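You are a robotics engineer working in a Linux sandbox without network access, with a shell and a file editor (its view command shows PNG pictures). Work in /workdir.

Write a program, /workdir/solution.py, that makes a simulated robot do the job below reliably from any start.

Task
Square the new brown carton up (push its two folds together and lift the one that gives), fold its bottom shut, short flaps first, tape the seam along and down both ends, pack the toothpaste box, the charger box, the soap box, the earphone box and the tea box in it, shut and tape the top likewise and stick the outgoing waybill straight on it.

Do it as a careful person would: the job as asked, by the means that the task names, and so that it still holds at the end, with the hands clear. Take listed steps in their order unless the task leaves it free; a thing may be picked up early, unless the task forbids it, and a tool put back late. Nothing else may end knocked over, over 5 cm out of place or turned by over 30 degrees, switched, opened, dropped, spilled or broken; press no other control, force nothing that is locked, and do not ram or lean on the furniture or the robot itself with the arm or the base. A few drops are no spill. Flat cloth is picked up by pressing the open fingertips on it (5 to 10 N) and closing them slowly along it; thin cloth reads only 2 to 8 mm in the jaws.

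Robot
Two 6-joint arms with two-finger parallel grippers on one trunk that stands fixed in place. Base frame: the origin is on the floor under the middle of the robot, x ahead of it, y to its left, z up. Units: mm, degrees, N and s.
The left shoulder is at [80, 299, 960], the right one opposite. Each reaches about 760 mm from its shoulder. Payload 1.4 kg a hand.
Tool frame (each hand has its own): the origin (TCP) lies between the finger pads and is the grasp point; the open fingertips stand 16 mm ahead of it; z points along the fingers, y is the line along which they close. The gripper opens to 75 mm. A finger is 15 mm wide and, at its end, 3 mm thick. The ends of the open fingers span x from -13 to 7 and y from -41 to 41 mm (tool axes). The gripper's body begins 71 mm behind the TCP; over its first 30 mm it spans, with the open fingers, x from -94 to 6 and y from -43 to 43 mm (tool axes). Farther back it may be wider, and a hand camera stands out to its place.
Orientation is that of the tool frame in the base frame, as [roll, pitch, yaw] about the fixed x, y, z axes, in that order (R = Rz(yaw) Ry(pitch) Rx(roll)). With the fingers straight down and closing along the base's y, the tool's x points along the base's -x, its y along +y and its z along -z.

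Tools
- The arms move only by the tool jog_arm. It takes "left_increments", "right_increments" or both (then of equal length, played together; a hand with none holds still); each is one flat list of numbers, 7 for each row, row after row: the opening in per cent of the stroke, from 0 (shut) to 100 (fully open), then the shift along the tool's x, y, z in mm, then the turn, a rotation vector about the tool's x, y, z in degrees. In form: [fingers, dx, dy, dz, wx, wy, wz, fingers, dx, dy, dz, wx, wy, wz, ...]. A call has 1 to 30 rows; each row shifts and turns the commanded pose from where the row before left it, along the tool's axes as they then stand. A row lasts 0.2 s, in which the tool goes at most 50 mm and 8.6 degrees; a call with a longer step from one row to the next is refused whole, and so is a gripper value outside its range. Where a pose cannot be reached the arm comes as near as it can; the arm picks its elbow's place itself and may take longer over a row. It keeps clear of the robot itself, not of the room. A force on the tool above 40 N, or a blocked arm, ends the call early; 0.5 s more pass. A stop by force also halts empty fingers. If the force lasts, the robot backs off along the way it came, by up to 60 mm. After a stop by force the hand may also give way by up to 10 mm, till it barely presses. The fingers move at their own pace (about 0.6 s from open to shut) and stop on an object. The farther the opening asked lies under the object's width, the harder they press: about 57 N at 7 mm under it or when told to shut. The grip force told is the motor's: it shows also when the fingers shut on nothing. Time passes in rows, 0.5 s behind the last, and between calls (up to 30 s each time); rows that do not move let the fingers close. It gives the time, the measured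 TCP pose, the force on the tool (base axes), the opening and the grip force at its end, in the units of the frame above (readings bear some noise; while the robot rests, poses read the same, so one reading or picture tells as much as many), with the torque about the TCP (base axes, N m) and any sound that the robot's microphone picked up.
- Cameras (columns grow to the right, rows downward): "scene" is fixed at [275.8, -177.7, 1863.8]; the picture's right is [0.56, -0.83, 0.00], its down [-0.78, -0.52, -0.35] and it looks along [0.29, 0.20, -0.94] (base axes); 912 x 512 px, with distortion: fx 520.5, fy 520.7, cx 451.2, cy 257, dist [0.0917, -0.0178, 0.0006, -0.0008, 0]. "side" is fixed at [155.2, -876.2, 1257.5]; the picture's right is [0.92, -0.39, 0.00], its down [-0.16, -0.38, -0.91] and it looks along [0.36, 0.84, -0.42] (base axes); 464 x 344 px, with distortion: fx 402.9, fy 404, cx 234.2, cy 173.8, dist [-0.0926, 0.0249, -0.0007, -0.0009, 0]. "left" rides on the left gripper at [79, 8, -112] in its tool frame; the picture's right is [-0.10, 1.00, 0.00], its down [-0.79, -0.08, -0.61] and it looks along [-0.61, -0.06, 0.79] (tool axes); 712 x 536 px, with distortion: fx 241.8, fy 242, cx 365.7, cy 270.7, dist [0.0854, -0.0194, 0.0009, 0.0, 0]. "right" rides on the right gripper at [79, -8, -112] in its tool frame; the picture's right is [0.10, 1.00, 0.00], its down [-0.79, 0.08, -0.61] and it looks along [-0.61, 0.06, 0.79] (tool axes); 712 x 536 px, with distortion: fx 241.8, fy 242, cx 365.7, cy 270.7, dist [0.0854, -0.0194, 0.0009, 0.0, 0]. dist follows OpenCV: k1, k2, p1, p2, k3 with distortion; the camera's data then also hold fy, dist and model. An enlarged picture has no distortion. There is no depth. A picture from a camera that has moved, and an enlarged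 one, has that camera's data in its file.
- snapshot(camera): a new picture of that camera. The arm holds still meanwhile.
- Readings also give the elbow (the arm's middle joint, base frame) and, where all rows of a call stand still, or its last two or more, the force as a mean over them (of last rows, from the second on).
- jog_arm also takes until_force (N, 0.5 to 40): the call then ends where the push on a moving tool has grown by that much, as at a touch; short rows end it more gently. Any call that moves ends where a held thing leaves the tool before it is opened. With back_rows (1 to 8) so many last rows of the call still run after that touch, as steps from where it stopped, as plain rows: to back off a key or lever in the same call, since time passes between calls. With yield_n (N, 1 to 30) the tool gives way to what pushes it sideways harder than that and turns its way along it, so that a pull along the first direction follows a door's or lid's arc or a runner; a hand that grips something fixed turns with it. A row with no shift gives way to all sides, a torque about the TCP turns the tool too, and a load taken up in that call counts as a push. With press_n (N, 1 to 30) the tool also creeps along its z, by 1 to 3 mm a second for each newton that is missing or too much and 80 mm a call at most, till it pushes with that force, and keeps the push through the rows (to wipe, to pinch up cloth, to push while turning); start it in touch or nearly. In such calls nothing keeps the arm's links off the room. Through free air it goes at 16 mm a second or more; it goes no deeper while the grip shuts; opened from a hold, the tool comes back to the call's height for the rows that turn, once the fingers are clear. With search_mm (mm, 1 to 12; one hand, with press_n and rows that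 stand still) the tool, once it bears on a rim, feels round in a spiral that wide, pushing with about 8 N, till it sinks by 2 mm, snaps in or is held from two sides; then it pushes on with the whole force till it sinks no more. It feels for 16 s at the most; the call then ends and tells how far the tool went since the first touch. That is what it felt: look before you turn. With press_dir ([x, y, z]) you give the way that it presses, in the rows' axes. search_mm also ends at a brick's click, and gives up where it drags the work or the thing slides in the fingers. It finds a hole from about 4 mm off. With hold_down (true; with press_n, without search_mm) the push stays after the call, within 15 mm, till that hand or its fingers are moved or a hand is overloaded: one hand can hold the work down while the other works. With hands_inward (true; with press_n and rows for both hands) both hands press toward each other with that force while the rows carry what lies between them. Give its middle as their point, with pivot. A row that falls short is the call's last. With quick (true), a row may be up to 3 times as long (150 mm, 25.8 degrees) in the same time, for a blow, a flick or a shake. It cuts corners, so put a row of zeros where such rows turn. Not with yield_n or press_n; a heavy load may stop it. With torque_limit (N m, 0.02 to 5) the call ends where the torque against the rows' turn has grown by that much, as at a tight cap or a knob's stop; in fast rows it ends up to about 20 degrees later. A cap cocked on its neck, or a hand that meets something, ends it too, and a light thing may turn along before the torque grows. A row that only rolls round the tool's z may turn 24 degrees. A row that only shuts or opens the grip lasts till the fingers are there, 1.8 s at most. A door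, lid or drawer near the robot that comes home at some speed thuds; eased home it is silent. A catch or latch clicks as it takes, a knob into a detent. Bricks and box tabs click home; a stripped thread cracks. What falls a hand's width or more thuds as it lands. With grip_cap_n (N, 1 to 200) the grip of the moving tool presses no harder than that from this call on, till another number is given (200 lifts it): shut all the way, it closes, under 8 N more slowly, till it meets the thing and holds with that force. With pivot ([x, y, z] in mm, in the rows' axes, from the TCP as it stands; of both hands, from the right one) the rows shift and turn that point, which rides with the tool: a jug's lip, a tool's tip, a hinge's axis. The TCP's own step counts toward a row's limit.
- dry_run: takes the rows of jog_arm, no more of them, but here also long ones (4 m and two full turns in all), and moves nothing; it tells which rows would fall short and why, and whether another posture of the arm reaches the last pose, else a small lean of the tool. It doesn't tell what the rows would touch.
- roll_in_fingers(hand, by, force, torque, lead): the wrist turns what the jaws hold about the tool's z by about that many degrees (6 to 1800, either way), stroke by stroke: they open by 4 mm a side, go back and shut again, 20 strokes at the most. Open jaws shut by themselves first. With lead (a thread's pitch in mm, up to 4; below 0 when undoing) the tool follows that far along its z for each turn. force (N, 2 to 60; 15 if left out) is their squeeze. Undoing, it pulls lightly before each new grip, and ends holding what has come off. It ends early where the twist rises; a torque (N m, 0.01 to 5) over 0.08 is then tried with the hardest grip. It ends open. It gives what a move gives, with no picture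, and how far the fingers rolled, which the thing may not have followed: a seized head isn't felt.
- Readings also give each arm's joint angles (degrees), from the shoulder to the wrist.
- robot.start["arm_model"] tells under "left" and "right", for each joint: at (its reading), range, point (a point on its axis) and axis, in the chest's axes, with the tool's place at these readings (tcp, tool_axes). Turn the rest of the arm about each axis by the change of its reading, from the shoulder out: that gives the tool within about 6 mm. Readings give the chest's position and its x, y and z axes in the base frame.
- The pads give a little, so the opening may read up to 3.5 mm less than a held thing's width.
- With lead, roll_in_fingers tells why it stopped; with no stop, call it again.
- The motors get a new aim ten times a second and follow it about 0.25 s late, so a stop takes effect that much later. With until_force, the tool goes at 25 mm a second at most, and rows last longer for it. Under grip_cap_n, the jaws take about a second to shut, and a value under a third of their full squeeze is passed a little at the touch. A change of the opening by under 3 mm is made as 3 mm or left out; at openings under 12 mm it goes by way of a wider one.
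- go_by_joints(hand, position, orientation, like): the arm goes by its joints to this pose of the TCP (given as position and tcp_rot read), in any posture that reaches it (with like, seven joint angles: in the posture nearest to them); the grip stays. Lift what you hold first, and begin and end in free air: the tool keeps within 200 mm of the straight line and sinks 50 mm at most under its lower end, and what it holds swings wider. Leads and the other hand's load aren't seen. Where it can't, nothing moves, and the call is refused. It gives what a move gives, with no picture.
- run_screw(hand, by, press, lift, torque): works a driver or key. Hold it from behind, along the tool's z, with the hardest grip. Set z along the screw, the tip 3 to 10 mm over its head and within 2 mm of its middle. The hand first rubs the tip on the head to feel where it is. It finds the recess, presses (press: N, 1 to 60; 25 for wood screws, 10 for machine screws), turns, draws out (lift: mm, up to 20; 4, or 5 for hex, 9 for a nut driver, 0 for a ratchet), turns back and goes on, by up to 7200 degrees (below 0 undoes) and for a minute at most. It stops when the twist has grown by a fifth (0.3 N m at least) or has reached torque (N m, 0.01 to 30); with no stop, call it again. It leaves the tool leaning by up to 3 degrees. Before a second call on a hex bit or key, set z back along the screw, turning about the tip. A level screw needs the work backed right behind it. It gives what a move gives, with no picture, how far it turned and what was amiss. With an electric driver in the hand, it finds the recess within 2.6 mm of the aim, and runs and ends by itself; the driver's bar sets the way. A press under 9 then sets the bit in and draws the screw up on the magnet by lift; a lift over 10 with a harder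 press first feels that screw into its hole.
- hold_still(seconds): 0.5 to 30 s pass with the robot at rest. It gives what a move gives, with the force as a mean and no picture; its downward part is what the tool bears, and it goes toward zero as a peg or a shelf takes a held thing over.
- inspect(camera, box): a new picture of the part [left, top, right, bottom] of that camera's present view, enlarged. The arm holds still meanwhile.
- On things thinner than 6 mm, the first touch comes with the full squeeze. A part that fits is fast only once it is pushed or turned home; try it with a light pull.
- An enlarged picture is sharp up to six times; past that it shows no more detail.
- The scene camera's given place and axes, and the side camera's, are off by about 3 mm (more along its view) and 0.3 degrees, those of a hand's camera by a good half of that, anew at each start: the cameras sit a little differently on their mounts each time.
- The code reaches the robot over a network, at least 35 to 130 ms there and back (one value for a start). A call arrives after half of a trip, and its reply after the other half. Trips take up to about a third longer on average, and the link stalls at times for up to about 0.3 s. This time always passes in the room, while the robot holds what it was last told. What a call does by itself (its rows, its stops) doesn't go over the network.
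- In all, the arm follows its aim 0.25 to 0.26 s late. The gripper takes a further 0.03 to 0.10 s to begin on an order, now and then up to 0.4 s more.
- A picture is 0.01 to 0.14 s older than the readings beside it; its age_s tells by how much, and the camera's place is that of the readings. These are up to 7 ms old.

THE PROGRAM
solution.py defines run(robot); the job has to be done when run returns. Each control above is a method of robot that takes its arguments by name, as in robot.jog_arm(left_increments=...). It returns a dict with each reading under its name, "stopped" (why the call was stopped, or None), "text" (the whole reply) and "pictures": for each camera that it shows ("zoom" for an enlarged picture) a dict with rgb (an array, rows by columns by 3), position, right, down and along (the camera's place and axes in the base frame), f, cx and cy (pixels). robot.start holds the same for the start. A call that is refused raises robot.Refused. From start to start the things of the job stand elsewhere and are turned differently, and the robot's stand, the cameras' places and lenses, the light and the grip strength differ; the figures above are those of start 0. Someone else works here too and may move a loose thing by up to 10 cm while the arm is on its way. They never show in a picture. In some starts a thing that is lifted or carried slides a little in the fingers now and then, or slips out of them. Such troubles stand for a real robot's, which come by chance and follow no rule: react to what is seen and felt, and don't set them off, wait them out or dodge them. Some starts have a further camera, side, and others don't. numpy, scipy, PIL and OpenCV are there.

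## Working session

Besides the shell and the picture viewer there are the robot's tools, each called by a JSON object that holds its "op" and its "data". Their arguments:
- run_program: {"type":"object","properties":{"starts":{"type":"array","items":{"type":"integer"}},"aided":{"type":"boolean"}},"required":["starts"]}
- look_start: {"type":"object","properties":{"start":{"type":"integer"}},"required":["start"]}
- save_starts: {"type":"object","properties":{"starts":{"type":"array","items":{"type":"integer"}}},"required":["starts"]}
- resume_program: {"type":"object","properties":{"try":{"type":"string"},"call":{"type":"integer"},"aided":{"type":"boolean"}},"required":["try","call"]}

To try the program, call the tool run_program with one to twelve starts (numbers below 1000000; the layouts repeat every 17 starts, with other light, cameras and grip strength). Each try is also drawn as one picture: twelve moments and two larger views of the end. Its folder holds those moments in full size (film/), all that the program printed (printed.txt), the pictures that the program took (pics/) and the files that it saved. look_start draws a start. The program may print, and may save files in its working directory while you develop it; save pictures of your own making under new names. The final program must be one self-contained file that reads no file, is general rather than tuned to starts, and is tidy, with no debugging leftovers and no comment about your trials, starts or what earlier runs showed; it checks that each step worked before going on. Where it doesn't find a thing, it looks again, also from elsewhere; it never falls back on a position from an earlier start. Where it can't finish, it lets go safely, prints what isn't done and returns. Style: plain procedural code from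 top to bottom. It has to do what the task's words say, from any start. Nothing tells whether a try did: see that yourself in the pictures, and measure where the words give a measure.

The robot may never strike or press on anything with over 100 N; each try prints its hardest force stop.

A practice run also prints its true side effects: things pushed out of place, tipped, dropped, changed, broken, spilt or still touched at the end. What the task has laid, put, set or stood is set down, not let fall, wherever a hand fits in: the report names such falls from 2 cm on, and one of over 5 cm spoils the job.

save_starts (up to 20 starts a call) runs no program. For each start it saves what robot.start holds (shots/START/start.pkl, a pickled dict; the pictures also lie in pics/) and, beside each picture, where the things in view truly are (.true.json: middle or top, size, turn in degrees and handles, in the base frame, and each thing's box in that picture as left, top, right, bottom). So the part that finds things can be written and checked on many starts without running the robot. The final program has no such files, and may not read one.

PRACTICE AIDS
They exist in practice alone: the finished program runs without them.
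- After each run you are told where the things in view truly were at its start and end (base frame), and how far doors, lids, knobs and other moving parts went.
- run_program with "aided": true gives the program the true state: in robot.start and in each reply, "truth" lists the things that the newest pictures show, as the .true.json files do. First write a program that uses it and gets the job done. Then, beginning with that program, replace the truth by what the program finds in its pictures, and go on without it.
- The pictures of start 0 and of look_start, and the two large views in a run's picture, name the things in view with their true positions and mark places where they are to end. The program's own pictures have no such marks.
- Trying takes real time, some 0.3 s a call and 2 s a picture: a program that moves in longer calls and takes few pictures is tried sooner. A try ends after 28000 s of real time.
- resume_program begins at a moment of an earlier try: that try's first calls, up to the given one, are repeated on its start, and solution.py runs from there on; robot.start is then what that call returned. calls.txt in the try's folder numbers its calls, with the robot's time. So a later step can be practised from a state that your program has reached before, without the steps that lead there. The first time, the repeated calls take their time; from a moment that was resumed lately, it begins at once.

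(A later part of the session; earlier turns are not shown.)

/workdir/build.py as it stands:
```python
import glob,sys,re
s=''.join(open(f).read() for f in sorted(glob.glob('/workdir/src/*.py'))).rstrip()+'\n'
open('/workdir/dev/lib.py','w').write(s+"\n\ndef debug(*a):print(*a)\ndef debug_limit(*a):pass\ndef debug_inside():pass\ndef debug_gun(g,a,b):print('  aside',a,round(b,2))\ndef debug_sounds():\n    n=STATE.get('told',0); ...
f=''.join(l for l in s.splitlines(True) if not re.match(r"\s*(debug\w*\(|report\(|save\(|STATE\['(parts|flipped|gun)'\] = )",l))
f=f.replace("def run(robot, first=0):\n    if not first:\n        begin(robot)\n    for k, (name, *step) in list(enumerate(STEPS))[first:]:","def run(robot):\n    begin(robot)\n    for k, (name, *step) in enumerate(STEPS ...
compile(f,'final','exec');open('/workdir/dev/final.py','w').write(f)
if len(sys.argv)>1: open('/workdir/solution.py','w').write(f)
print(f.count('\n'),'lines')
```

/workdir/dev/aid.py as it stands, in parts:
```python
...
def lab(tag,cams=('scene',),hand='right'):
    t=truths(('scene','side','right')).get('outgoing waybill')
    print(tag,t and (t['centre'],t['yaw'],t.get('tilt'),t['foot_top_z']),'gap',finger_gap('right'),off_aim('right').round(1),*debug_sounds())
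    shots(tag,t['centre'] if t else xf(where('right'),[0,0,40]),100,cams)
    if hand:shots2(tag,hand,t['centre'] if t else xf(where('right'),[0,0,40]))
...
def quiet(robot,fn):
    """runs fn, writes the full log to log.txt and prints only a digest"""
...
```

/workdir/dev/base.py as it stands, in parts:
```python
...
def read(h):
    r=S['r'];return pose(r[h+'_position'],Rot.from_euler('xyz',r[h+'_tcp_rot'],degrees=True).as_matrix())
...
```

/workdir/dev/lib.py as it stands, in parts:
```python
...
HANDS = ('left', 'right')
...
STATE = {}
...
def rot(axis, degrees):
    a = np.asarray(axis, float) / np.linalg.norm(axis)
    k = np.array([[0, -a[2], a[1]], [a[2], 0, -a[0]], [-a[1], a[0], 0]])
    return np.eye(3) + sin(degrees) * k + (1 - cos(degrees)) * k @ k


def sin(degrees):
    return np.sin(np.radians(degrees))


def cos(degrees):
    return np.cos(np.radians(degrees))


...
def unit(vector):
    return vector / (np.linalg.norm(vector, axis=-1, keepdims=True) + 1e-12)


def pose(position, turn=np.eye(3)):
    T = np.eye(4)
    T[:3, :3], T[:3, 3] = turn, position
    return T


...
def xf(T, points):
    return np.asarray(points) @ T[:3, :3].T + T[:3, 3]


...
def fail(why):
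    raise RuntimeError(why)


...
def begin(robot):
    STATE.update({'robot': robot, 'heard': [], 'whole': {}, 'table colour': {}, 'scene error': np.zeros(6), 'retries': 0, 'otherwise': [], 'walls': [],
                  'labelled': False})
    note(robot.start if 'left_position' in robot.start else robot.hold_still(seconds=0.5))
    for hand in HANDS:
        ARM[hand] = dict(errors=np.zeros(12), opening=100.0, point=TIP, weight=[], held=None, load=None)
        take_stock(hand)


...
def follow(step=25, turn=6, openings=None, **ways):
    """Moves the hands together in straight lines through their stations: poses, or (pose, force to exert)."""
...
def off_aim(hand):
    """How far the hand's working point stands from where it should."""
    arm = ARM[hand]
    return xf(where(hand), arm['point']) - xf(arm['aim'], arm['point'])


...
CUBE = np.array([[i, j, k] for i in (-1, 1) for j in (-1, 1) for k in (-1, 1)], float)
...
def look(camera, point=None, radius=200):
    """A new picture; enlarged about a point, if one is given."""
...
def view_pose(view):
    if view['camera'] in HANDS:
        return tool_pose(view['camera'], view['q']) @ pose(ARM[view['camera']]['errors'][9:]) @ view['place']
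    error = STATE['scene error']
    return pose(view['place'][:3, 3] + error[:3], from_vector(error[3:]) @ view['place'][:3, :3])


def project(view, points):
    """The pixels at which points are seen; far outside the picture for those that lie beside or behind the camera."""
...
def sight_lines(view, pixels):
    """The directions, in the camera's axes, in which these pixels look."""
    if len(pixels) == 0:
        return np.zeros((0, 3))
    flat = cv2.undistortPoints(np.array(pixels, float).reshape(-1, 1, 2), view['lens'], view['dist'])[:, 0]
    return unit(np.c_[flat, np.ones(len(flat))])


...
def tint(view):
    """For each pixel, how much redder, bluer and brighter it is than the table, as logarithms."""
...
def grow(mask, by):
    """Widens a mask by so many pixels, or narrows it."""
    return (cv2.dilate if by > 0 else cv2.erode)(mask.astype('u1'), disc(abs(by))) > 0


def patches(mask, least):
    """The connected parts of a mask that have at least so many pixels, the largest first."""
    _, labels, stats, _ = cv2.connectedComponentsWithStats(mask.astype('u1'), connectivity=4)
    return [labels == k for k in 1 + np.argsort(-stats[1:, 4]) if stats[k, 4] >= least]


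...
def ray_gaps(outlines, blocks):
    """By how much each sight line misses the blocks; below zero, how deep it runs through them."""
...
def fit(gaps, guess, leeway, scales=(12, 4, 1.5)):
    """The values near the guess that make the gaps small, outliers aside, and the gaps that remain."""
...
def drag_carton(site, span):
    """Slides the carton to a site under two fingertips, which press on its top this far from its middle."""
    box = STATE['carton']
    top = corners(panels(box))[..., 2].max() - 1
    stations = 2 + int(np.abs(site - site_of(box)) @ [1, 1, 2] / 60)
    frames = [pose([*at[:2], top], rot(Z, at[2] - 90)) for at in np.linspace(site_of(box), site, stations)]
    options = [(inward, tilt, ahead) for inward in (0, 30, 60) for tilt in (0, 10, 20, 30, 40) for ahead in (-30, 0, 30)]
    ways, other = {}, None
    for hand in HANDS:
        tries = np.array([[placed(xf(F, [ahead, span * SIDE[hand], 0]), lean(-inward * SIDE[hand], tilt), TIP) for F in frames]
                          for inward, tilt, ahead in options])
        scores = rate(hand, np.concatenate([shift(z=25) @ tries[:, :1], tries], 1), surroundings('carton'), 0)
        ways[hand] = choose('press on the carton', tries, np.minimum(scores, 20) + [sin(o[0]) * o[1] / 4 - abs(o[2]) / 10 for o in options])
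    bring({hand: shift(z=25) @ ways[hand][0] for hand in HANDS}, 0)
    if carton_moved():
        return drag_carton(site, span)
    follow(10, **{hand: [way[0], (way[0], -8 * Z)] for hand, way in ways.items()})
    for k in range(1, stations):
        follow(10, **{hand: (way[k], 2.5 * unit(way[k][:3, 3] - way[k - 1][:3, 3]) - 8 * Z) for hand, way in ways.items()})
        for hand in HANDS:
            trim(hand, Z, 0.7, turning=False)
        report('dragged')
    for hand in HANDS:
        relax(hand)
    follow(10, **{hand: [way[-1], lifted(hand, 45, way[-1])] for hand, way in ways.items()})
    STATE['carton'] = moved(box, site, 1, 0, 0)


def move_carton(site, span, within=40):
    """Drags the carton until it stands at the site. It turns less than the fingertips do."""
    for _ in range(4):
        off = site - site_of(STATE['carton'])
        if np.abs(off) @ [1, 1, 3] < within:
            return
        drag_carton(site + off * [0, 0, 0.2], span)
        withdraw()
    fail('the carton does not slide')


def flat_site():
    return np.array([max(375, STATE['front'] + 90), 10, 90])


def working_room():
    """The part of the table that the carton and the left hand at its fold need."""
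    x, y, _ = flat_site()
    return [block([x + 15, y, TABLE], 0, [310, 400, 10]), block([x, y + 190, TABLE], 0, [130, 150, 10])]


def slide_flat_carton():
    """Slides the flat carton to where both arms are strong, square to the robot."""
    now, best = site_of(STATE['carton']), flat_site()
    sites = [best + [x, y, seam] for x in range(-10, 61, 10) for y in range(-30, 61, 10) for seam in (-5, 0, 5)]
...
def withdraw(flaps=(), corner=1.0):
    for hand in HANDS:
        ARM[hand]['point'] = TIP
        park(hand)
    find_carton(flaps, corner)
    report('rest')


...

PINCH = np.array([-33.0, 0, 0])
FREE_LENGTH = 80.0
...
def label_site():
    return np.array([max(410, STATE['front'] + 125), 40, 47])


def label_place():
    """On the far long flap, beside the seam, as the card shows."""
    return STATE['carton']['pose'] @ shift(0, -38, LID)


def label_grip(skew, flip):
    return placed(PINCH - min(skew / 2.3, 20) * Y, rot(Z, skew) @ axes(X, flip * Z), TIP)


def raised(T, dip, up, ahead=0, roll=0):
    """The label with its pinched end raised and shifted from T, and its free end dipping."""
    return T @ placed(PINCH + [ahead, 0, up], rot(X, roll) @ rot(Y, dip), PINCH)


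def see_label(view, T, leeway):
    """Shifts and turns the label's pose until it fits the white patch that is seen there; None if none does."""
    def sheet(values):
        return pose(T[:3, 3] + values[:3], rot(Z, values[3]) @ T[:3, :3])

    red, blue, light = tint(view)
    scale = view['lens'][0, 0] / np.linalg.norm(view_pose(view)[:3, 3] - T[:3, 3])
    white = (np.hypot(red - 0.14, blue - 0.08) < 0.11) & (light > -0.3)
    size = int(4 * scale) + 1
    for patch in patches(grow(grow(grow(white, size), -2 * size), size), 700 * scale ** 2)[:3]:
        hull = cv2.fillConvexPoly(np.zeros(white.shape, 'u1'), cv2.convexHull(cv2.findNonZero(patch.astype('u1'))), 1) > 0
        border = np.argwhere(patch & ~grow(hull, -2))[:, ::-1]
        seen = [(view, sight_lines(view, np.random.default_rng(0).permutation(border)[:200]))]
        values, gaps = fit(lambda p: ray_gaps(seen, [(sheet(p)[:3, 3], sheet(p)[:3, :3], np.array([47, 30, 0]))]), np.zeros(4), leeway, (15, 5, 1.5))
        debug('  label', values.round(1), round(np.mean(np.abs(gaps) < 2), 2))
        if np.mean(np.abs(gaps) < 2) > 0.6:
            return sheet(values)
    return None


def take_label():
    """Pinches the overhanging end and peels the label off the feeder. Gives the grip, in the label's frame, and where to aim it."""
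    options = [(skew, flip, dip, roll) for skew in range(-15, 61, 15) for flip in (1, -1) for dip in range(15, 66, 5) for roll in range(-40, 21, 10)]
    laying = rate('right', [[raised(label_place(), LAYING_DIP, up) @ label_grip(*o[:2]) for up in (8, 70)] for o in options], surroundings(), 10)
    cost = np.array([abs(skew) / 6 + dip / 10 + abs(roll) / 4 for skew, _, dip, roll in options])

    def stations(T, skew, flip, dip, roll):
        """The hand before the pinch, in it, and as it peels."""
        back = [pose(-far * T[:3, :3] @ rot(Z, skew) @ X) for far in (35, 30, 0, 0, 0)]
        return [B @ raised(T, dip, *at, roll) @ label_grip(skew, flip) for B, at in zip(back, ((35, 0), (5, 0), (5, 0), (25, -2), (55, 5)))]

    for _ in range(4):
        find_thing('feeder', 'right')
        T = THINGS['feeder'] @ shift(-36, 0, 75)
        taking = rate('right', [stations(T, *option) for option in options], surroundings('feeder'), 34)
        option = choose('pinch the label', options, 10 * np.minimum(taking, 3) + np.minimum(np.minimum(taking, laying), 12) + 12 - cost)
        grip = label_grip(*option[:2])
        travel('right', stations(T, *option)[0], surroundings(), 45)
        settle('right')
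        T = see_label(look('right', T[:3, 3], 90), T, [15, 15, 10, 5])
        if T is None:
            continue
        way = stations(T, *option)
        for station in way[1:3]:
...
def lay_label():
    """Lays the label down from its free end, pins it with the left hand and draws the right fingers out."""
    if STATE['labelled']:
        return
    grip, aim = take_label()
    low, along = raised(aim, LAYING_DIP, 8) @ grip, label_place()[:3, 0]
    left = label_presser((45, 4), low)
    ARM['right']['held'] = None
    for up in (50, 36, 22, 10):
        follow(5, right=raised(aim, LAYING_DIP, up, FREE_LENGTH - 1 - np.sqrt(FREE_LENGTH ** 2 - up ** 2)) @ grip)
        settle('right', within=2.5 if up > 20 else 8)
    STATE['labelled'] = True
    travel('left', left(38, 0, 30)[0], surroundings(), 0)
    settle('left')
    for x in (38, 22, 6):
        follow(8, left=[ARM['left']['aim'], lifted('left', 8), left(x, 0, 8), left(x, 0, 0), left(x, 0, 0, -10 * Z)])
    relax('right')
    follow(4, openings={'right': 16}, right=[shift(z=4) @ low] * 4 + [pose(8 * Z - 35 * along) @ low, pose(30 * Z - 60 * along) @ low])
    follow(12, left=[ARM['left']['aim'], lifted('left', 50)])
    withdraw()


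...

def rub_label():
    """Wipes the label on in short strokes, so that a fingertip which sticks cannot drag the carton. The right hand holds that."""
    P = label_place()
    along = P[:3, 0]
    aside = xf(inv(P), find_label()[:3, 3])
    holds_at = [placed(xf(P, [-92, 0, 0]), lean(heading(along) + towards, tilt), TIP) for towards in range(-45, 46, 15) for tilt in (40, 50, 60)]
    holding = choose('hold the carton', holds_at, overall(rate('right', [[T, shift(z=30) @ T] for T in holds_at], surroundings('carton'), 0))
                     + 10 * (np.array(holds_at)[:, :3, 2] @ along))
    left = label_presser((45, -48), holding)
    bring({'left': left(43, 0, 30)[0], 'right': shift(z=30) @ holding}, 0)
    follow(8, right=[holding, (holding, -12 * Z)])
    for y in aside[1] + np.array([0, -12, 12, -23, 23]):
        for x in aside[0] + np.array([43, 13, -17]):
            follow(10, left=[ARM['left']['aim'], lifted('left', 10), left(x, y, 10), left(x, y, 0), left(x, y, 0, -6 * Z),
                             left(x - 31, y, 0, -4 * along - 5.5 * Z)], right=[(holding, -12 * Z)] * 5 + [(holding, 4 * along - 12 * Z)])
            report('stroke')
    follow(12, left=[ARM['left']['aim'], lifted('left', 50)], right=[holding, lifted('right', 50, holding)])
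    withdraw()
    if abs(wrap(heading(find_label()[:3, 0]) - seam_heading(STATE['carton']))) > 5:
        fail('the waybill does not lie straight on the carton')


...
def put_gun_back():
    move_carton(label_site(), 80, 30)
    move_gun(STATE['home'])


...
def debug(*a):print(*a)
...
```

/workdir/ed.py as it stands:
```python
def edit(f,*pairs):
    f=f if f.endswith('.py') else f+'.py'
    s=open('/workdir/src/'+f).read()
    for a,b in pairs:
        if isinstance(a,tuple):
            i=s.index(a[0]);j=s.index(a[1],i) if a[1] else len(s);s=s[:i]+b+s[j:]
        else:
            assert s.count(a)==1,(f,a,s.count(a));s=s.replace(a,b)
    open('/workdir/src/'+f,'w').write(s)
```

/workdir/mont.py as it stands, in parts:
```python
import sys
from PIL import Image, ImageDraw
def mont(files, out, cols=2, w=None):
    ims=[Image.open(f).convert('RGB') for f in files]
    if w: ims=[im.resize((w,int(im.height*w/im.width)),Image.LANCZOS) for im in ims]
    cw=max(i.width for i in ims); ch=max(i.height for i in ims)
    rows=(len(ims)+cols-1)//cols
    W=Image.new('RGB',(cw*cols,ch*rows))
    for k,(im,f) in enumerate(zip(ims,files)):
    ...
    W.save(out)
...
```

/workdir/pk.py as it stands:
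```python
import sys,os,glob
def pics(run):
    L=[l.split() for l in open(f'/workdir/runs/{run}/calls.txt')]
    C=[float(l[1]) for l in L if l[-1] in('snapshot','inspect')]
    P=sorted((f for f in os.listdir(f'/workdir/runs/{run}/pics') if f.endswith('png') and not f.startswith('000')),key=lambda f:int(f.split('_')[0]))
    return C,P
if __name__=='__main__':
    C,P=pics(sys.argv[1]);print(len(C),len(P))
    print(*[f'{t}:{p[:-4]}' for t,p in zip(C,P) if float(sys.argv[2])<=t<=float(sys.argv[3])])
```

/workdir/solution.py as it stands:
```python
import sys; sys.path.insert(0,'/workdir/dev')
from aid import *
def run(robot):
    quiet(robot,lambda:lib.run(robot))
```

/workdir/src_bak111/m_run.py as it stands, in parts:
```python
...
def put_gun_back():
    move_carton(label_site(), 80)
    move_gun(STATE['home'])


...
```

```bash
cd /workdir && for s in 61 69 70 74 77; do echo == $s; sed -n '/^STEP 21/,$p' runs/123_start$s/log.txt | grep -v '^stroke\|^rest' | cut -c1-150; done
```

```text
== 61
STEP 21 lay the waybill on
  near feeder 0.6 [ -5. -12.] 0
pinch the label 52 (0, 1, 20, 0)
  label [-19.   28.9  25.2   6.5] 0.54
  label [-40.2  22.6  19.9   1.4] 0.89
  outline 160 1.0
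  label [-36.4  14.3   0.6  -4. ] 0.0
  near feeder 0.61 [-1.  1.] 0
pinch the label 52 (0, 1, 20, 0)
  label [-20.2  25.1  25.9   5.8] 0.53
  label [-38.   22.4  19.    1.9] 0.91
  outline 160 1.0
  label [-36.4  14.4   0.6  -4.2] 0.0
  near feeder 0.61 [-0.  0.] 0
pinch the label 52 (0, 1, 20, 0)
  label [-25.5  22.8  27.    5.4] 0.51
  label [-38.2  21.4  19.2   1.6] 0.9
  outline 160 1.0
  label [-35.9  14.9   0.6  -4.5] 0.0
  near feeder 0.61 [-0. -0.] 0
pinch the label 52 (0, 1, 20, 0)
  label [-18.8  25.8  25.8   5.8] 0.54
  label [-38.1  23.7  19.4   2.8] 0.92
  outline 160 1.0
  label [-36.3  15.7   0.6  -4.6] 0.0
again: the waybill does not come off the feeder
  found [411.  33.] 48.8 90.9 [90. 90. 90. 90. 90. 90. 90. 90.] 0.99
  near feeder 0.6 [ 0. -1.] 0
pinch the label 50 (0, 1, 40, 0)
  label [-3.6 20.2 51.6  5. ] 0.4
  label [-2.6  0.5  1.5  0.3] 0.92
  outline 160 1.0
  label [-35.1  16.    0.6  -4.8] 0.0
  label [ 2.4  6.2 -0.1 -1.2] 1.0
  label [-36.   15.9   0.6  -4.9] 0.0
  label [-1.8  2.3 -0.2  0.4] 1.0
press on the label 42 76
  found [411.  33.] 48.9 90.9 [90. 90. 90. 90. 90. 90. 90. 90.] 0.99
saved s22 at 1755.6
STEP 22 rub the waybill down
  label [-40.2  18.9   0.   -7.3] 0.0
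  label [-2.8  3.4 -0.2  1. ] 1.0
hold the carton 35 11
press on the label 42 72
  found [385.  -2.] 47.0 91.0 [90. 90. 90. 90. 90. 90. 90. 90.] 0.99
  label [-40.7  36.8   0.   -9.9] 0.0
  label [-2.3  3.3 -0.1  0.5] 1.0
saved s23 at 1837.2
Done.
== 69
STEP 21 lay the waybill on
  near feeder 0.66 [-2. -0.] 0
pinch the label 52 (0, 1, 20, 0)
  label [ 1.3  6.6 10.   1.7] 0.54
  label [-4.4  3.4  0.5  0.1] 0.93
  outline 160 1.0
  label [ 6.8  3.8 -0.4 -1. ] 1.0
  label [-0.3  3.1  0.7 -0. ] 1.0
press on the label 42 74
  found [413.  33.] 46.7 89.8 [90. 90. 90. 90. 90. 90. 90. 90.] 0.99
saved s22 at 1572.0
STEP 22 rub the waybill down
  label [-1.1 -0.9 -0.1 -0.1] 1.0
hold the carton 35 11
press on the label 42 74
  found [385.  -2.] 43.6 89.9 [90. 90. 90. 90. 90. 90. 90. 90.] 0.99
  label [-59.9 -41.9   0.1 -10.7] 0.2
  label [-1.  -1.  -0.1 -0.2] 1.0
saved s23 at 1659.5
Done.
== 70
STEP 21 lay the waybill on
  near feeder 0.62 [-0. -0.] 0
pinch the label 50 (0, 1, 45, 0)
  label [28.6 14.3 59.   0.5] 0.83
  outline 160 1.0
  label [-21.2  24.6   0.9   3.4] 0.0
  near feeder 0.59 [3. 2.] 0
pinch the label 50 (0, 1, 45, 0)
  label [29.5 17.6 58.1  0.4] 0.86
  outline 160 1.0
  label [-21.3  24.6   0.9   3.4] 0.0
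  near feeder 0.56 [-0.  0.] 0
pinch the label 50 (0, 1, 45, 0)
  label [24.9 20.3 57.5  1.6] 0.77
  outline 160 1.0
  label [-21.2  24.5   0.9   3.4] 0.0
  near feeder 0.59 [ 0. -1.] 0
pinch the label 50 (0, 1, 45, 0)
  label [26.3 17.6 58.1  0.2] 0.85
  outline 160 1.0
  label [-21.7  25.2   0.9   3. ] 0.0
again: the waybill does not come off the feeder
  found [448.  33.] 50.8 91.6 [90. 90. 90. 90. 90. 90. 90. 90.] 0.97
  near feeder 0.62 [-2. -1.] 1
pinch the label 48 (0, 1, 55, 0)
  label [ 2.6  0.8 -3.7 -0.2] 0.89
  outline 160 1.0
  label [ 3.6 -1.4 -1.2 -1.1] 1.0
  label [-0.1  1.4 -0.3  0.1] 1.0
press on the label 39 90
  found [447.  31.] 50.5 91.6 [90. 90. 90. 90. 90. 90. 90. 90.] 0.99
saved s22 at 1906.2
STEP 22 rub the waybill down
  label [-5.4  0.8 -0.2  0.9] 1.0
hold the carton 35 11
press on the label 39 90
  found [424.  -6.] 49.3 91.6 [90. 90. 90. 90. 90. 90. 90. 90.] 0.99
  label [-5.6  1.  -0.2  0.6] 1.0
saved s23 at 1991.0
Done.
== 74
STEP 21 lay the waybill on
  near feeder 0.64 [ 2. -0.] 1
pinch the label 50 (0, 1, 35, 0)
  label [ 2.5 42.5 45.8  2.3] 0.76
  outline 160 1.0
  label [-30.5 -11.9   0.1   5.2] 0.0
  near feeder 0.61 [1. 2.] 0
pinch the label 50 (0, 1, 35, 0)
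  label [ 4.6 41.8 45.4  3.2] 0.62
  outline 160 1.0
  label [-30.5 -12.4   0.2   5.5] 0.0
  near feeder 0.6 [0. 0.] 0
pinch the label 50 (0, 1, 35, 0)
  label [-9.1 32.3 47.4  4.7] 0.53
  label [-1.6 -0.6  0.3  0.2] 0.9
  outline 160 1.0
  label [-0.9  1.4  1.3 -1.9] 1.0
  label [-2.6  2.2  1.2 -0.2] 1.0
press on the label 42 76
  found [417.  30.] 47.1 89.3 [90. 90. 90. 90. 90. 90. 90. 90.] 1.0
saved s22 at 1844.5
STEP 22 rub the waybill down
  label [-2.3 -0.8 -0.1  0.6] 1.0
hold the carton 35 11
press on the label 42 76
  found [389.  -6.] 45.4 89.5 [90. 90. 90. 90. 90. 90. 90. 90.] 1.0
  label [-55.3 -18.4   0.   -1.7] 0.0
  label [-2.2 -0.9 -0.1  0.7] 1.0
saved s23 at 1934.8
Done.
== 77
STEP 21 lay the waybill on
  near feeder 0.57 [2. 1.] 0
pinch the label 29 (45, 1, 65, -10)
  label [ 2.2  1.2 -3.6  0.2] 0.88
  outline 160 1.0
  label [54.  48.3  4.3 14.2] 0.38
  label [ 27.4 -39.2   1.8   9.2] 0.0
  near feeder 0.6 [ 3. -1.] 0
pinch the label 31 (45, 1, 65, -10)
  label [ 0.1  2.3 -2.6  1.7] 0.89
  outline 160 1.0
  label [54.  47.4  4.3 14.2] 0.4
  label [ 27.6 -40.4   1.8   9.3] 0.0
  near feeder 0.47 [12.  9.] 7
pinch the label 34 (45, 1, 65, -10)
  label [ 1.5  3.4 -4.4  0.8] 0.9
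  outline 160 1.0
  label [54.  46.4  4.2 14.4] 0.42
  label [ 28.2 -39.4   1.8   9.5] 0.0
  label [-8.3 14.1 -0.4  8.5] 0.85
  label [54.  45.8  4.2 14.3] 0.32
  label [-0.9  2.3  0.5  2.1] 0.83
  label [54.  47.1  4.2 14.2] 0.36
  label [1.7 0.6 1.1 1. ] 0.84
press on the label 44 62
  found [408.  35.] 50.8 92.2 [90. 90. 90. 90. 90. 90. 90. 90.] 0.98
saved s22 at 1906.4
STEP 22 rub the waybill down
  label [ 77.8 -76.9   0.2  36.1] 0.6
  label [ 1.5 -0.8 -0.1  4.6] 1.0
hold the carton 35 11
press on the label 44 62
  found [386.   6.] 50.2 92.2 [90. 90. 90. 90. 90. 90. 90. 90.] 0.98
  label [ 85.3 -69.3   0.2  -4.9] 0.14
  label [ 0.8 -1.2 -0.1  4.7] 1.0
saved s23 at 1997.3
Done.
```

```bash
cd /workdir && for s in 75 70 74 61 77 76; do echo == $s; grep 'saved s21' runs/123_start$s/log.txt; t=$(grep 'saved s21' runs/123_start$s/log.txt | awk '{print $4}'); python pk.py 123_start$s $t $(python -c "print($t+75)"); done
```

```text
== 75
saved s21 at 1533.1
516 516
1538.6:1306_right 1546.6:1312_zoom 1563.4:1322_zoom 1565.3:1325_zoom 1569.6:1328_zoom 1575.4:1333_zoom
== 70
saved s21 at 1716.2
611 611
1719.5:1475_right 1728.1:1480_zoom 1743.9:1489_zoom 1744.8:1491_zoom 1749.3:1494_right 1755.9:1500_zoom 1772.5:1510_zoom 1773.4:1512_zoom 1777.9:1516_right 1783.0:1520_zoom
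== 74
saved s21 at 1708.3
549 549
1712.6:1400_right 1720.7:1403_zoom 1738.2:1412_zoom 1740.1:1415_zoom 1745.8:1418_right 1751.8:1422_zoom 1770.3:1433_zoom 1772.2:1436_zoom 1777.7:1439_right
== 61
saved s21 at 1559.2
556 556
1563.4:1371_right 1577.3:1379_zoom 1595.7:1391_zoom 1596.5:1393_zoom 1601.2:1396_right 1608.8:1401_zoom 1625.5:1412_zoom 1626.3:1414_zoom 1631.2:1417_right
== 77
saved s21 at 1770.5
574 574
1773.9:1448_right 1782.0:1453_zoom 1798.1:1459_zoom 1799.2:1461_zoom 1804.6:1464_right 1810.2:1468_zoom 1826.3:1474_zoom 1830.0:1479_zoom 1835.5:1483_right 1841.2:1487_zoom
== 76
saved s21 at 1396.5
497 497
1401.2:1243_right 1412.3:1252_zoom 1412.5:1253_scene 1412.6:1254_side 1416.0:1257_right 1424.7:1261_zoom 1439.7:1268_zoom 1440.7:1270_zoom 1445.6:1273_right 1455.9:1281_zoom 1456.1:1282_scene 1456.2:1283_side 1459.5:1286_right 1469.2:1291_zoom
```

```bash
cd /workdir && R=runs/123_start && python mont.py view/m.png 3 560 ${R}75/pics/1312_zoom.png ${R}70/pics/1480_zoom.png ${R}74/pics/1403_zoom.png ${R}61/pics/1379_zoom.png ${R}77/pics/1453_zoom.png ${R}76/pics/1261_zoom.png ${R}75/pics/1325_zoom.png ${R}77/pics/1461_zoom.png ${R}76/pics/1270_zoom.png
```

```text
(no output)
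```

View /workdir/view/m.png

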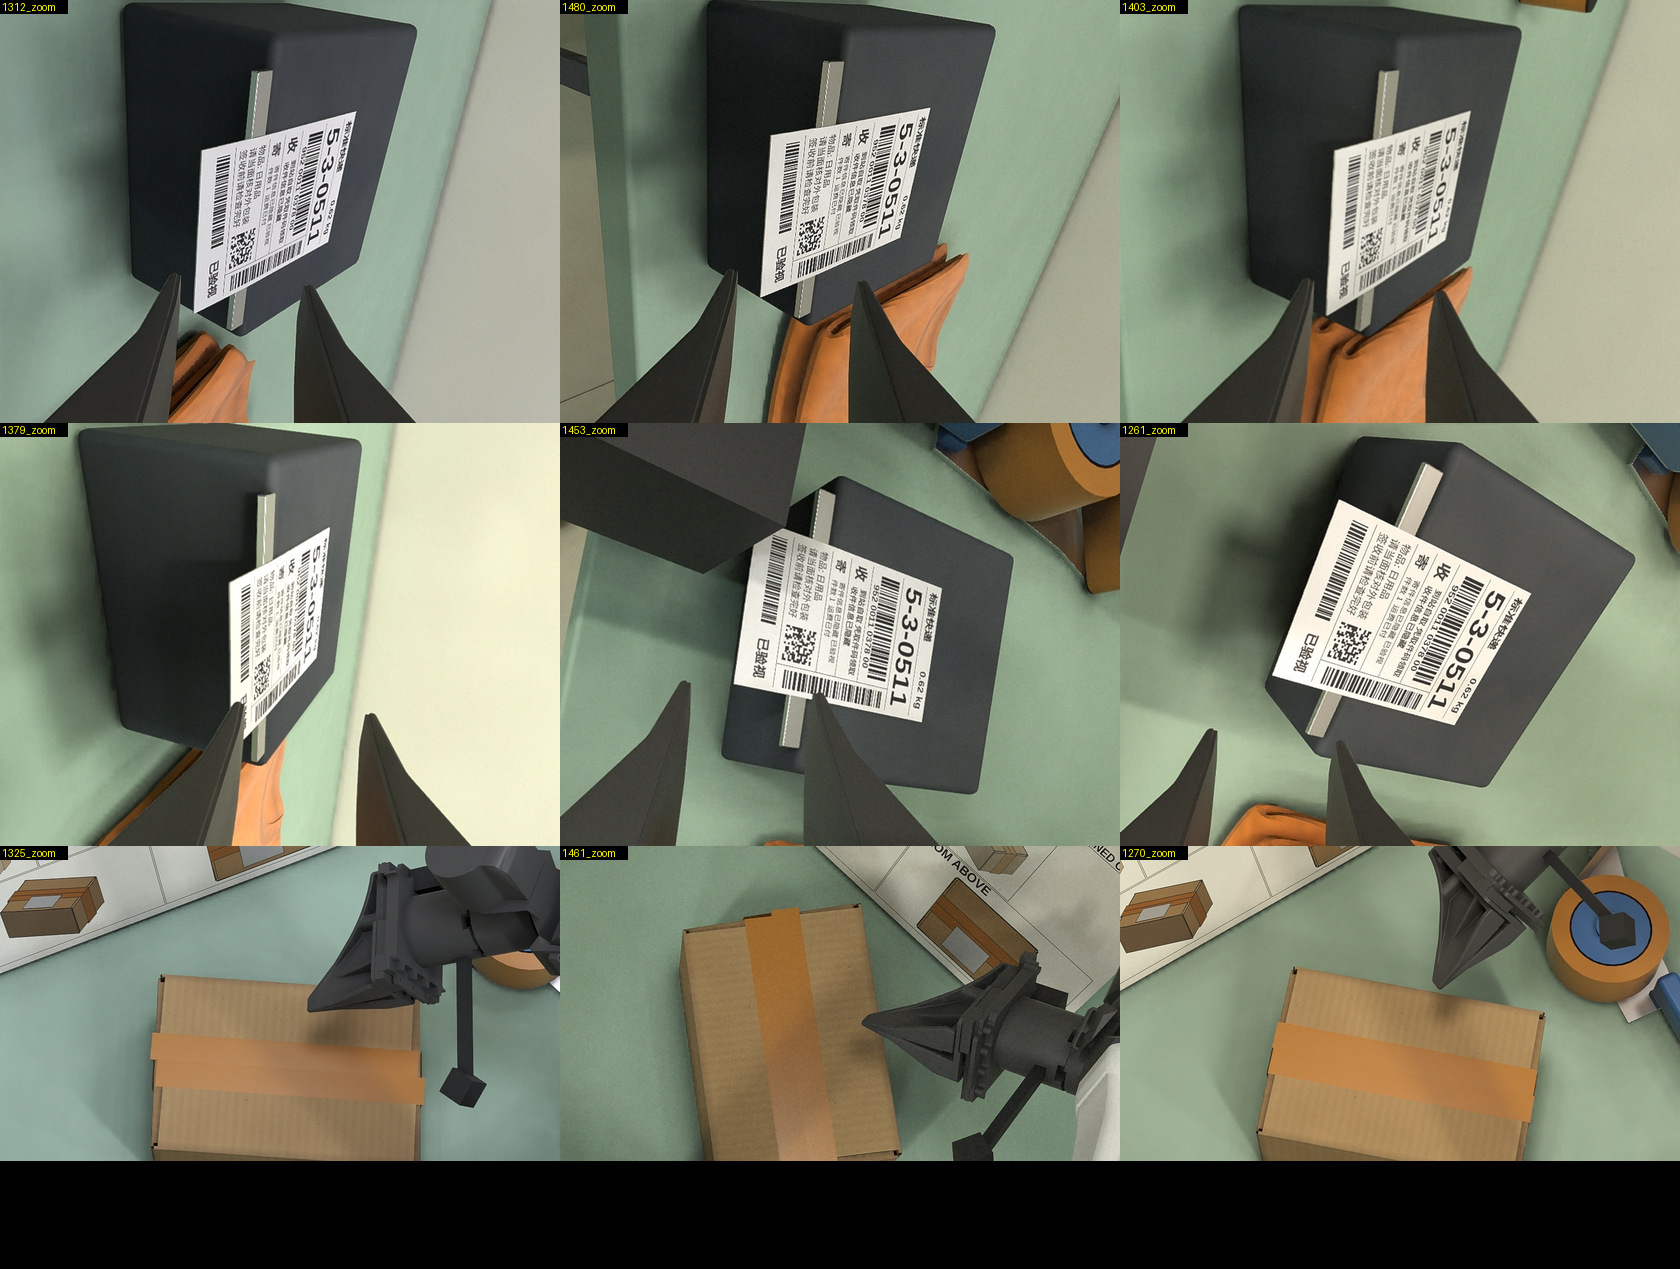

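```bash
cd /workdir && sed -n '/^STEP 22/,$p' runs/123_start69/log.txt | cut -c1-130; cat dev/aid.py | sed -n '/def lab/,/^def /p'; cat res.py
```

```text
STEP 22 rub the waybill down
  label [-1.1 -0.9 -0.1 -0.1] 1.0
hold the carton 35 11
press on the label 42 74
stroke th 89.9 [401  27 802] az 46 xz -0 Z [  0   0 100] fl [90 90 90 90] [ 3 -1  0] [-2  4  0] give 26 80
stroke th 89.9 [393  16 802] az 46 xz 0 Z [  0   0 100] fl [90 90 90 90] [ 0 -2  0] [-1  3  0] give 24 80
stroke th 89.9 [389  10 802] az 45 xz -0 Z [  0   0 100] fl [90 90 90 90] [ 1 -1  0] [-1  3  0] give 25 80
stroke th 89.9 [382   3 802] az 44 xz -0 Z [  0   0 100] fl [90 90 90 90] [5 0 0] [-2  5  0] give 28 80
stroke th 89.9 [382   2 802] az 44 xz -0 Z [  0   0 100] fl [90 90 90 90] [15 13  0] [-3  5  0] give 40 80
stroke th 89.9 [382   2 802] az 44 xz -0 Z [  0   0 100] fl [90 90 90 90] [6 2 0] [-3  5  0] give 30 80
stroke th 89.9 [382   2 802] az 44 xz 0 Z [  0   0 100] fl [90 90 90 90] [ 6  4 -1] [-4  4  0] give 29 79
stroke th 89.9 [381   1 802] az 44 xz -0 Z [  0   0 100] fl [90 90 90 90] [15 14 -1] [-4  5  0] give 39 79
stroke th 89.9 [381   1 802] az 44 xz 0 Z [  0   0 100] fl [90 90 90 90] [5 3 0] [-3  4  0] give 28 79
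stroke th 89.9 [381   1 802] az 44 xz -0 Z [  0   0 100] fl [90 90 90 90] [7 2 0] [-5  5  1] give 31 80
stroke th 89.9 [381   1 802] az 44 xz -0 Z [  0   0 100] fl [90 90 90 90] [13 10  0] [-6  5  0] give 38 79
stroke th 89.9 [381   0 802] az 44 xz 0 Z [  0   0 100] fl [90 90 90 90] [11  5  1] [-5  5  0] give 36 79
stroke th 89.9 [381   0 802] az 44 xz 0 Z [  0   0 100] fl [90 90 90 90] [ 7  4 -1] [-6  5  0] give 29 78
stroke th 89.9 [381   0 802] az 44 xz -0 Z [  0   0 100] fl [90 90 90 90] [11  9 -1] [-5  5  1] give 34 79
stroke th 89.9 [381   0 802] az 44 xz -0 Z [  0   0 100] fl [90 90 90 90] [ 6  4 -1] [-6  5  0] give 28 79
  found [385.  -2.] 43.6 89.9 [90. 90. 90. 90. 90. 90. 90. 90.] 0.99
rest th 89.9 [381  -1 802] az 44 xz -0 Z [  0   1 100] fl [90 90 90 90] [1 0 2] [-1  1  6] give 6 2
  label [-59.9 -41.9   0.1 -10.7] 0.2
  label [-1.  -1.  -0.1 -0.2] 1.0
saved s23 at 1659.5
Done.
def lab(tag,cams=('scene',),hand='right'):
    t=truths(('scene','side','right')).get('outgoing waybill')
    print(tag,t and (t['centre'],t['yaw'],t.get('tilt'),t['foot_top_z']),'gap',finger_gap('right'),off_aim('right').round(1),*debug_sounds())
    shots(tag,t['centre'] if t else xf(where('right'),[0,0,40]),100,cams)
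    if hand:shots2(tag,hand,t['centre'] if t else xf(where('right'),[0,0,40]))
def shots2(tag,hand,P):
# res.py RUN STEP -> writes solution.py that resumes the job at that step, prints the call number
import sys,re
run,k=sys.argv[1],int(sys.argv[2]);last=sys.argv[3] if len(sys.argv)>3 else '99'
open('/workdir/solution.py','w').write(f'''import sys; sys.path.insert(0,'/workdir/dev')
from aid import *
def run(robot):
    restore(robot,'{run}/s{k}');lib.STEPS=STEPS[:{last}]
    quiet(robot,lambda:lib.run(robot,{k}))
''')
t=float(re.findall(r'saved s%d at ([\d.]+)'%k,open(f'/workdir/runs/{run}/log.txt').read())[-1])
L=[l.split() for l in open(f'/workdir/runs/{run}/calls.txt')]
print([' '.join(l) for l in L if abs(float(l[1])-t)<0.06])
```

```bash
cd /workdir && cat t34.py; cat t33.py; cat dev/aid.py | head -90
```

```text
import sys; sys.path.insert(0,'/workdir/dev')
from fake import *
for L in map(int,sys.argv[1:]):
  for d in (0,-9,9):
    r=fake(L);THINGS.pop('gun');[THINGS.pop(n) for n in BOXES]
    STATE['carton']=set_down(carton(np.eye(4),90,[90]*8),work_site()[:2],rot(Z,141))
    try:
        move_carton(label_site(),80,30)
        STATE['carton']=set_down(carton(np.eye(4),90,[90]*8),label_site()[:2],rot(Z,label_site()[2]+d))
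        lay_label();rub_label();e=''
    except RuntimeError as x:e=x
    print(L,d,LOG,e)
import sys; sys.path.insert(0,'/workdir/dev')
from fake import *
for L in (9,8):
  r=fake(L)
  T = THINGS['feeder'] @ shift(-36, 0, 75)
  for side in (3,2.3):
   def label_grip(skew, flip):return placed(PINCH - np.clip(skew / side,-20,20) * Y, rot(Z, skew) @ axes(X, flip * Z), TIP)
   def stations(T, skew, flip, dip, roll):
        back = [pose(-far * T[:3, :3] @ rot(Z, skew) @ X) for far in (35, 30, 0, 0, 0)]
        return [B @ raised(T, dip, *at, roll) @ label_grip(skew, flip) for B, at in zip(back, ((35, 0), (5, 0), (5, 0), (25, -2), (55, 5)))]
   for skew in (0,15,30,45,60,75):
    options = [(skew, 1, dip, roll) for dip in range(15, 66, 5) for roll in range(-50, 41, 10)]
    W=np.array([stations(T,*o) for o in options]);STATE['carton']=set_down(carton(np.eye(4),90,[90]*8),label_site()[:2],rot(Z,60))
    tk=rate('right',W,surroundings('feeder'),34);k=np.argmax(np.minimum(tk,8)+4*np.abs(W[:,2,2,1]))
    lay=[]
    for az in (60,45,30,15,0):
        STATE['carton']=set_down(carton(np.eye(4),90,[90]*8),label_site()[:2],rot(Z,az))
        lay.append(round(rate('right', [[raised(label_place(), LAYING_DIP, up) @ label_grip(skew,1) for up in (8, 70)]], surroundings(), 10)[0]))
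    print(L,side,options[k],round(tk[k],1),round(clearance('right',posture('right',W[k]),PLATFORM,34).min()),'closing z %.2f'%abs(W[k,2][2,1]),lay)
from lib import *
import lib, pickle, time
from PIL import Image
np.set_printoptions(precision=1,suppress=True,linewidth=170)
ERR16={'left':np.array([0.02,0.13,0.12,-0.37,-0.12,-0.43,-2.,0.09,-0.53]),'right':np.array([0.43,0.36,-0.42,0.25,0.94,-1.0,0.32,0.8,0.])}
TR={}
def truths(cams=('scene','side')):
    seen={}
    for c in cams:
        try: seen.update({t['name']:t for t in STATE['robot'].snapshot(camera=c)['truth']})
        except STATE['robot'].Refused: pass
    TR.update(seen);return seen
def true_carton():
    """in the frame whose z points to the bottom end (or the top, once STATE['flipped']), x towards the left wall"""
    t=truths();n='new brown carton';get=lambda s:t.get((n+' '+s).strip())
    sides=['left','right','back','front']
    P=[get('left wall'),get('right wall'),get('back wall'),get('')]+[get(f'{s} {e} flap') for e in('bottom','top') for s in sides]
    old=STATE.get('true flaps',np.zeros(8));fl=np.array([p['now'] if p else o for p,o in zip(P[4:],old)]);STATE['true flaps']=fl
    th=P[0]['now'] if P[0] else P[1]['now'] if P[1] else 180-P[2]['now'] if P[2] else STATE.get('true corner',90.);STATE['true corner']=th
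    # x to the left wall, z to the bottom: y points from the back wall to the front wall
    order=[0,1,3,2];P=[P[4*j+i] for j in range(3) for i in order];fl=fl[[0,1,3,2,4,5,7,6]]
    C=np.array([b[0] for b in panels(carton(np.eye(4),th,fl))]);k=[i for i,p in enumerate(P) if p]
    A=C[k];B=np.array([P[i]['centre'] for i in k])
    R=Rotation.align_vectors(B-B.mean(0),A-A.mean(0))[0].as_matrix();T=pose(B.mean(0)-R@A.mean(0),R)
    if STATE.get('flipped'):T=T@pose([0,0,0],rot(X,180));th=180-th;fl=fl[[4,5,7,6,0,1,3,2]]
    return carton(T,th,fl)
def report(tag):
    if 'truth' not in STATE['reply']:return print(tag,*[off_aim(h).round().astype(int) for h in HANDS])
    try:b=true_carton()
    except Exception as e:return print(tag,'no truth')
    T=b['pose']
    print(tag,'th',round(b['corner'],1),T[:3,3].round().astype(int),'az %.0f'%heading(T[:3,0]),'xz %.0f'%(100*T[2,0]),'Z',(T[:3,2]*100).round().astype(int),'fl',b['flaps'][:4].round().astype(int),*[off_aim(h).round().astype(int) for h in HANDS],'give',*[int(np.linalg.norm(ARM[h]['sent'][:3,3]-reading(h)[:3,3])) for h in HANDS],*debug_sounds())
    return b
def fake_find():
    b=report('seen');T=b['pose'];az=heading(T[:3,0]);R=rot(Z,-az)@T[:3,:3]
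    a=np.degrees(np.arctan2(R[2,1],R[1,1]));STATE['carton']=set_down(b,T[:2,3],rot(Z,az)@rot(X,90*round(a/90)));return STATE['carton']
def hook():
    lib.report=report;lib.save=save;lib.debug_gun=debug_gun;lib.debug_inside=lambda:'truth' in STATE['reply'] and inside()
def debug_gun(grip,a,b):
    t='-'
    if 'truth' in STATE['reply']:
        C=inv(true_carton()['pose']);g=TR.get('blue tape gun');c,h=xf(C,g['centre'])[1]-1,xf(C,g['handles'][0])[1]
        t='roll %.0f roller %.0f'%(h+(c-h)*1.3,h+(c-h)*2.45)
    print('  aside',a,round(b,2),'| seen y %.0f'%(a+xf(inv(STATE['carton']['pose'])@where('right')@inv(grip),ROLLER)[1]),'true',t)
def save(name='state'):
    STATE.pop('last views',None)
    for v in STATE['whole'].values():v.pop('tint',None)
    pickle.dump((ARM,THINGS,{k:v for k,v in STATE.items() if k not in('robot','reply')}),open(name+'.pkl','wb'));print('saved',name,'at',STATE['reply']['clock'])
def restore(robot,path):
    begin(robot);hook();a,t,s=pickle.load(open('/workdir/runs/'+path+'.pkl','rb'));ARM.update(a);THINGS.update(t);STATE.update(s)
    for h in HANDS:ARM[h].setdefault('lag',np.zeros(6))
def _proj(c,P):
    q=(np.atleast_2d(P)-c['position'])@np.array([c['right'],c['down'],c['along']]).T
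    return q[:,:2]/q[:,2:]*c['f']+[c['cx'],c['cy']]
def shots(name,P,r=200,cams=('side',)):
    for cam in cams:
        c=STATE.setdefault('cams',{}).get(cam)
        if c is None:c=STATE['cams'][cam]=STATE['robot'].snapshot(camera=cam)['pictures'][cam]
        u=_proj(c,P)[0];k=r*c['f']/np.linalg.norm(np.array(P)-c['position']);H,W=c['rgb'].shape[:2]
        p=STATE['robot'].inspect(camera=cam,box=[int(v) for v in(max(0,u[0]-k),max(0,u[1]-k),min(W,u[0]+k),min(H,u[1]+k))])['pictures']['zoom']
        Image.fromarray(p['rgb']).save(f'{name}_{cam}.png')
def check_things():
    tr=truths();o=[]
    for n,T in THINGS.items():
        k={'gun':'blue tape gun','feeder':'outgoing waybill'}.get(n,n);at={'gun':[93.9,16.4,0],'feeder':[-36,0,0]}.get(n,[0,0,0])
        if k in tr:o+=[n[:5],np.r_[(xf(T,at)-tr[k]['centre'])[:2],wrap(heading(T[:,0])-tr[k]['yaw']-90*(n=='feeder'),180)].round().astype(int)]
    print(*o)
def check_gun(grip):
    g=truths(('scene','side','right')).get('blue tape gun');G=where('right')@inv(grip)
    if g:print('   gun true-model (gun axes)',G[:3,:3].T@(g['centre']-xf(G,[93.9,16.4,29])),g.get('tilt'))
def snap(name,cam):
    Image.fromarray(STATE['robot'].snapshot(camera=cam)['pictures'][cam]['rgb']).save(name+'.png')
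def ends(tag='',hands=(('left',1),('right',-1))):
    C=STATE['carton']['pose']
    for hand,s in hands:
        target=xf(C,[112*s,0,20])
        turns=[lean(heading(-s*C[:3,0])+o,t,sp) for o in range(-60,61,15) for t in (30,40,50,60,70) for sp in range(-180,180,30)]
        poses=np.array([placed(target-d*R@SIGHT,R,CAMERA_AT) for R in turns for d in (200,240)])
        sc=rate(hand,poses[:,None],surroundings(),75)
        k=np.argmax(np.minimum(sc,10)+20*((poses[:,:3,:3]@SIGHT)@(-s*C[:3,0])))
        travel(hand,poses[k],surroundings(),100);wait(.6)
        shots(tag+'end',target,110,(hand,));park(hand)
def fix_things(names=None,limit=30):
    tr=truths()
    for n in names or BOXES:
        if n in tr and n in THINGS and np.linalg.norm(THINGS[n][:2,3]-tr[n]['centre'][:2])>limit:
            THINGS[n]=pose([*tr[n]['centre'][:2],TABLE],rot(Z,tr[n]['yaw']));print('fixed',n)
def inside():
    b=true_carton();tr=truths(('scene','left'));C=inv(b['pose'])
    print('inside',*[(n[:3],(xf(C,tr[n]['centre'])+[0,0,47]).round().astype(int).tolist(),round(wrap(tr[n]['yaw']-heading(b['pose'][:3,0]),180)),tr[n].get('tilt')) for n in BOXES if n in tr and n not in THINGS])
```

```bash
cd /workdir && python - <<'E'
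from ed import edit
edit('l_label',
(("def see_label(view, T, leeway):","def take_label():"),'''def see_label(view, T, leeway):
    """Shifts and turns the label's pose until it fits the white patch that is seen there; None if none does."""
    def sheet(values):
        return pose(T[:3, 3] + values[:3], rot(Z, values[3]) @ T[:3, :3])

    def filled(pixels):
        return cv2.fillConvexPoly(np.zeros(light.shape, 'u1'), cv2.convexHull(pixels.astype('i4')), 1) > 0

    def cover(S):
        return filled(project(view, xf(S, CUBE * LABEL)))

    red, blue, light = tint(view)
    scale = view['lens'][0, 0] / np.linalg.norm(view_pose(view)[:3, 3] - T[:3, 3])
    white = (np.hypot(red - 0.14, blue - 0.08) < 0.11) & (light > -0.3)
    size = int(4 * scale) + 1
    for patch in patches(grow(grow(grow(white, size), -2 * size), size), 700 * scale ** 2):
        if np.mean(patch[cover(T)]) < 0.15:
            continue
        hull = filled(np.argwhere(patch)[:, ::-1])
        border = np.argwhere(patch & ~grow(hull, -2))[:, ::-1]
        seen = [(view, sight_lines(view, np.random.default_rng(0).permutation(border)[:200]))]
        values, gaps = fit(lambda p: ray_gaps(seen, [(sheet(p)[:3, 3], sheet(p)[:3, :3], LABEL)]), np.zeros(4), leeway, (15, 5, 1.5))
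        shared = np.sum(hull & cover(sheet(values))) / np.sum(hull | cover(sheet(values)))
        debug('  label', values.round(1), round(np.mean(np.abs(gaps) < 2), 2), round(shared, 2))
        if np.mean(np.abs(gaps) < 2) > 0.6 and shared > 0.65:
            return sheet(values)
    return None


'''),
("PINCH = np.array([-33.0, 0, 0])","LABEL = np.array([47.0, 30, 0])\nPINCH = np.array([-33.0, 0, 0])"),
("""        return [B @ raised(T, dip, *at, roll) @ label_grip(skew, flip) for B, at in zip(back, ((35, 0), (5, 0), (5, 0), (25, -2), (55, 5)))]""",
"""        up = min(5, 14 * cos(roll) * cos(dip) / sin(dip) - 10)
        return [B @ raised(T, dip, *at, roll) @ label_grip(skew, flip) for B, at in zip(back, ((35, 0), (up, 0), (up, 0), (25, -2), (55, 5)))]"""),
("np.minimum(np.minimum(taking, laying), 12) + 12 - cost","np.minimum(np.minimum(taking, laying), 12) + 30 - cost"),
("""    if STATE['labelled']:
        return
""","""    if STATE['retries'] and label_on_carton() is not None:
        return
"""),
("    STATE['labelled'] = True\n",""),
(("""    withdraw()


def find_label():""","def rub_label():"),'''    withdraw()
    find_label()


def label_on_carton():
    return see_label(look('scene', label_place()[:3, 3], 130), label_place(), [15, 15, 1, 8])


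def find_label():
    for _ in range(3):
        T = label_on_carton()
        if T is not None:
            return T
    return fail('the waybill is not seen on the carton')


'''))
edit('b_arm',("""'walls': [],
                  'labelled': False})""","""'walls': []})"""))
edit('g_open',
("""    for k in range(1, stations):
        follow(10, **{hand: (way[k], 2.5 * unit(way[k][:3, 3] - way[k - 1][:3, 3]) - 8 * Z) for hand, way in ways.items()})
""","""    for k in [*range(1, stations), -1, -1]:
        if k < 0 and max(np.linalg.norm(off_aim(hand)) for hand in HANDS) < 10:
            break
        follow(10, **{hand: (way[k], 2.5 * unit(way[k][:3, 3] - way[k - 1][:3, 3]) - 8 * Z) for hand, way in ways.items()})
"""))
edit('m_run',("move_carton(label_site(), 80, 30)","move_carton(label_site(), 80)"))
E
python build.py; python t34.py 8 9 0 2>&1 | tail -20; grep -h dragged runs/123_start*/log.txt | wc -l; python - <<'E'
import re,glob,numpy as np
# how far off are the hands at the last station of each drag
o=[]
for f in glob.glob('/workdir/runs/123_start*/log.txt'):
    L=open(f).read().split('\n');st=0
    for a,b in zip(L,L[1:]):
        if a.startswith('STEP'):st=a.split()[1]
        if a.startswith('dragged') and not b.startswith('dragged') and '62' not in f:
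            v=[np.array(x.split(),float) for x in re.findall(r'\[([^\]]*)\]',a)[-2:]]
            o.append((st,int(max(map(np.linalg.norm,v)))))
print(o)
E
```

```text
2423 lines
8 0 ['press:29', 'press:29', 'press:29', 'press:29', 'pinch:45', 'press:42', 'hold:35', 'press:42'] 
8 -9 ['press:29', 'press:29', 'press:29', 'press:29', 'pinch:53', 'press:39', 'hold:35', 'press:39'] 
8 9 ['press:29', 'press:29', 'press:29', 'press:29', 'pinch:45', 'press:44', 'hold:35', 'press:44'] 
9 0 ['press:29', 'press:29', 'press:29', 'press:29', 'pinch:49', 'press:42', 'hold:35', 'press:42'] 
9 -9 ['press:29', 'press:29', 'press:29', 'press:29', 'pinch:49', 'press:39', 'hold:35', 'press:39'] 
9 9 ['press:29', 'press:29', 'press:29', 'press:29', 'pinch:49', 'press:44', 'hold:35', 'press:44'] 
0 0 ['press:29', 'press:29', 'press:29', 'press:29', 'pinch:70', 'press:39', 'hold:35', 'press:39'] 
0 -9 ['press:29', 'press:29', 'press:29', 'press:29', 'pinch:70', 'press:39', 'hold:35', 'press:39'] 
0 9 ['press:29', 'press:29', 'press:29', 'press:29', 'pinch:70', 'press:42', 'hold:35', 'press:42'] 
128
[('3', 10), ('9', 3), ('20', 8), ('3', 5), ('9', 5), ('20', 10), ('3', 4), ('9', 9), ('20', 9), ('20', 19), ('20', 19), ('20', 18), ('20', 17), ('20', 18), ('20', 17), ('20', 17), ('20', 12), ('3', 8), ('9', 7), ('20', 9), ('20', 8), ('3', 5), ('9', 6), ('20', 11), ('3', 9), ('9', 4), ('20', 8), ('3', 4), ('9', 5), ('20', 9)]
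```

```bash
cd /workdir && cat > rl.py <<'E'
# rl.py RUN STEP: resume with pictures at each pinch and carton reports at each move of the rub
import sys,os
os.system('python res.py %s %s'%(sys.argv[1],sys.argv[2]))
s=open('solution.py').read()
s=s.replace("    quiet(","""    f0,n=lib.fingers,[0]
    def fingers(rows=3,**o):
        n[0]+=1;lab('a%d'%n[0],());f0(rows,**o);lab('b%d'%n[0],())
    lib.fingers=fingers
    quiet(""")
open('solution.py','w').write(s)
E
python rl.py 123_start76 21; sed -n '/^def shots2/,/^def /p' dev/aid.py
```

```text
['1211 1396.5 s jog_arm']
def shots2(tag,hand,P):
    v=look(hand,np.array(P,float),90);Image.fromarray(v['rgb']).save(tag+'_hand.png')
lib.lab=lab

import builtins,io
def quiet(robot,fn):
```

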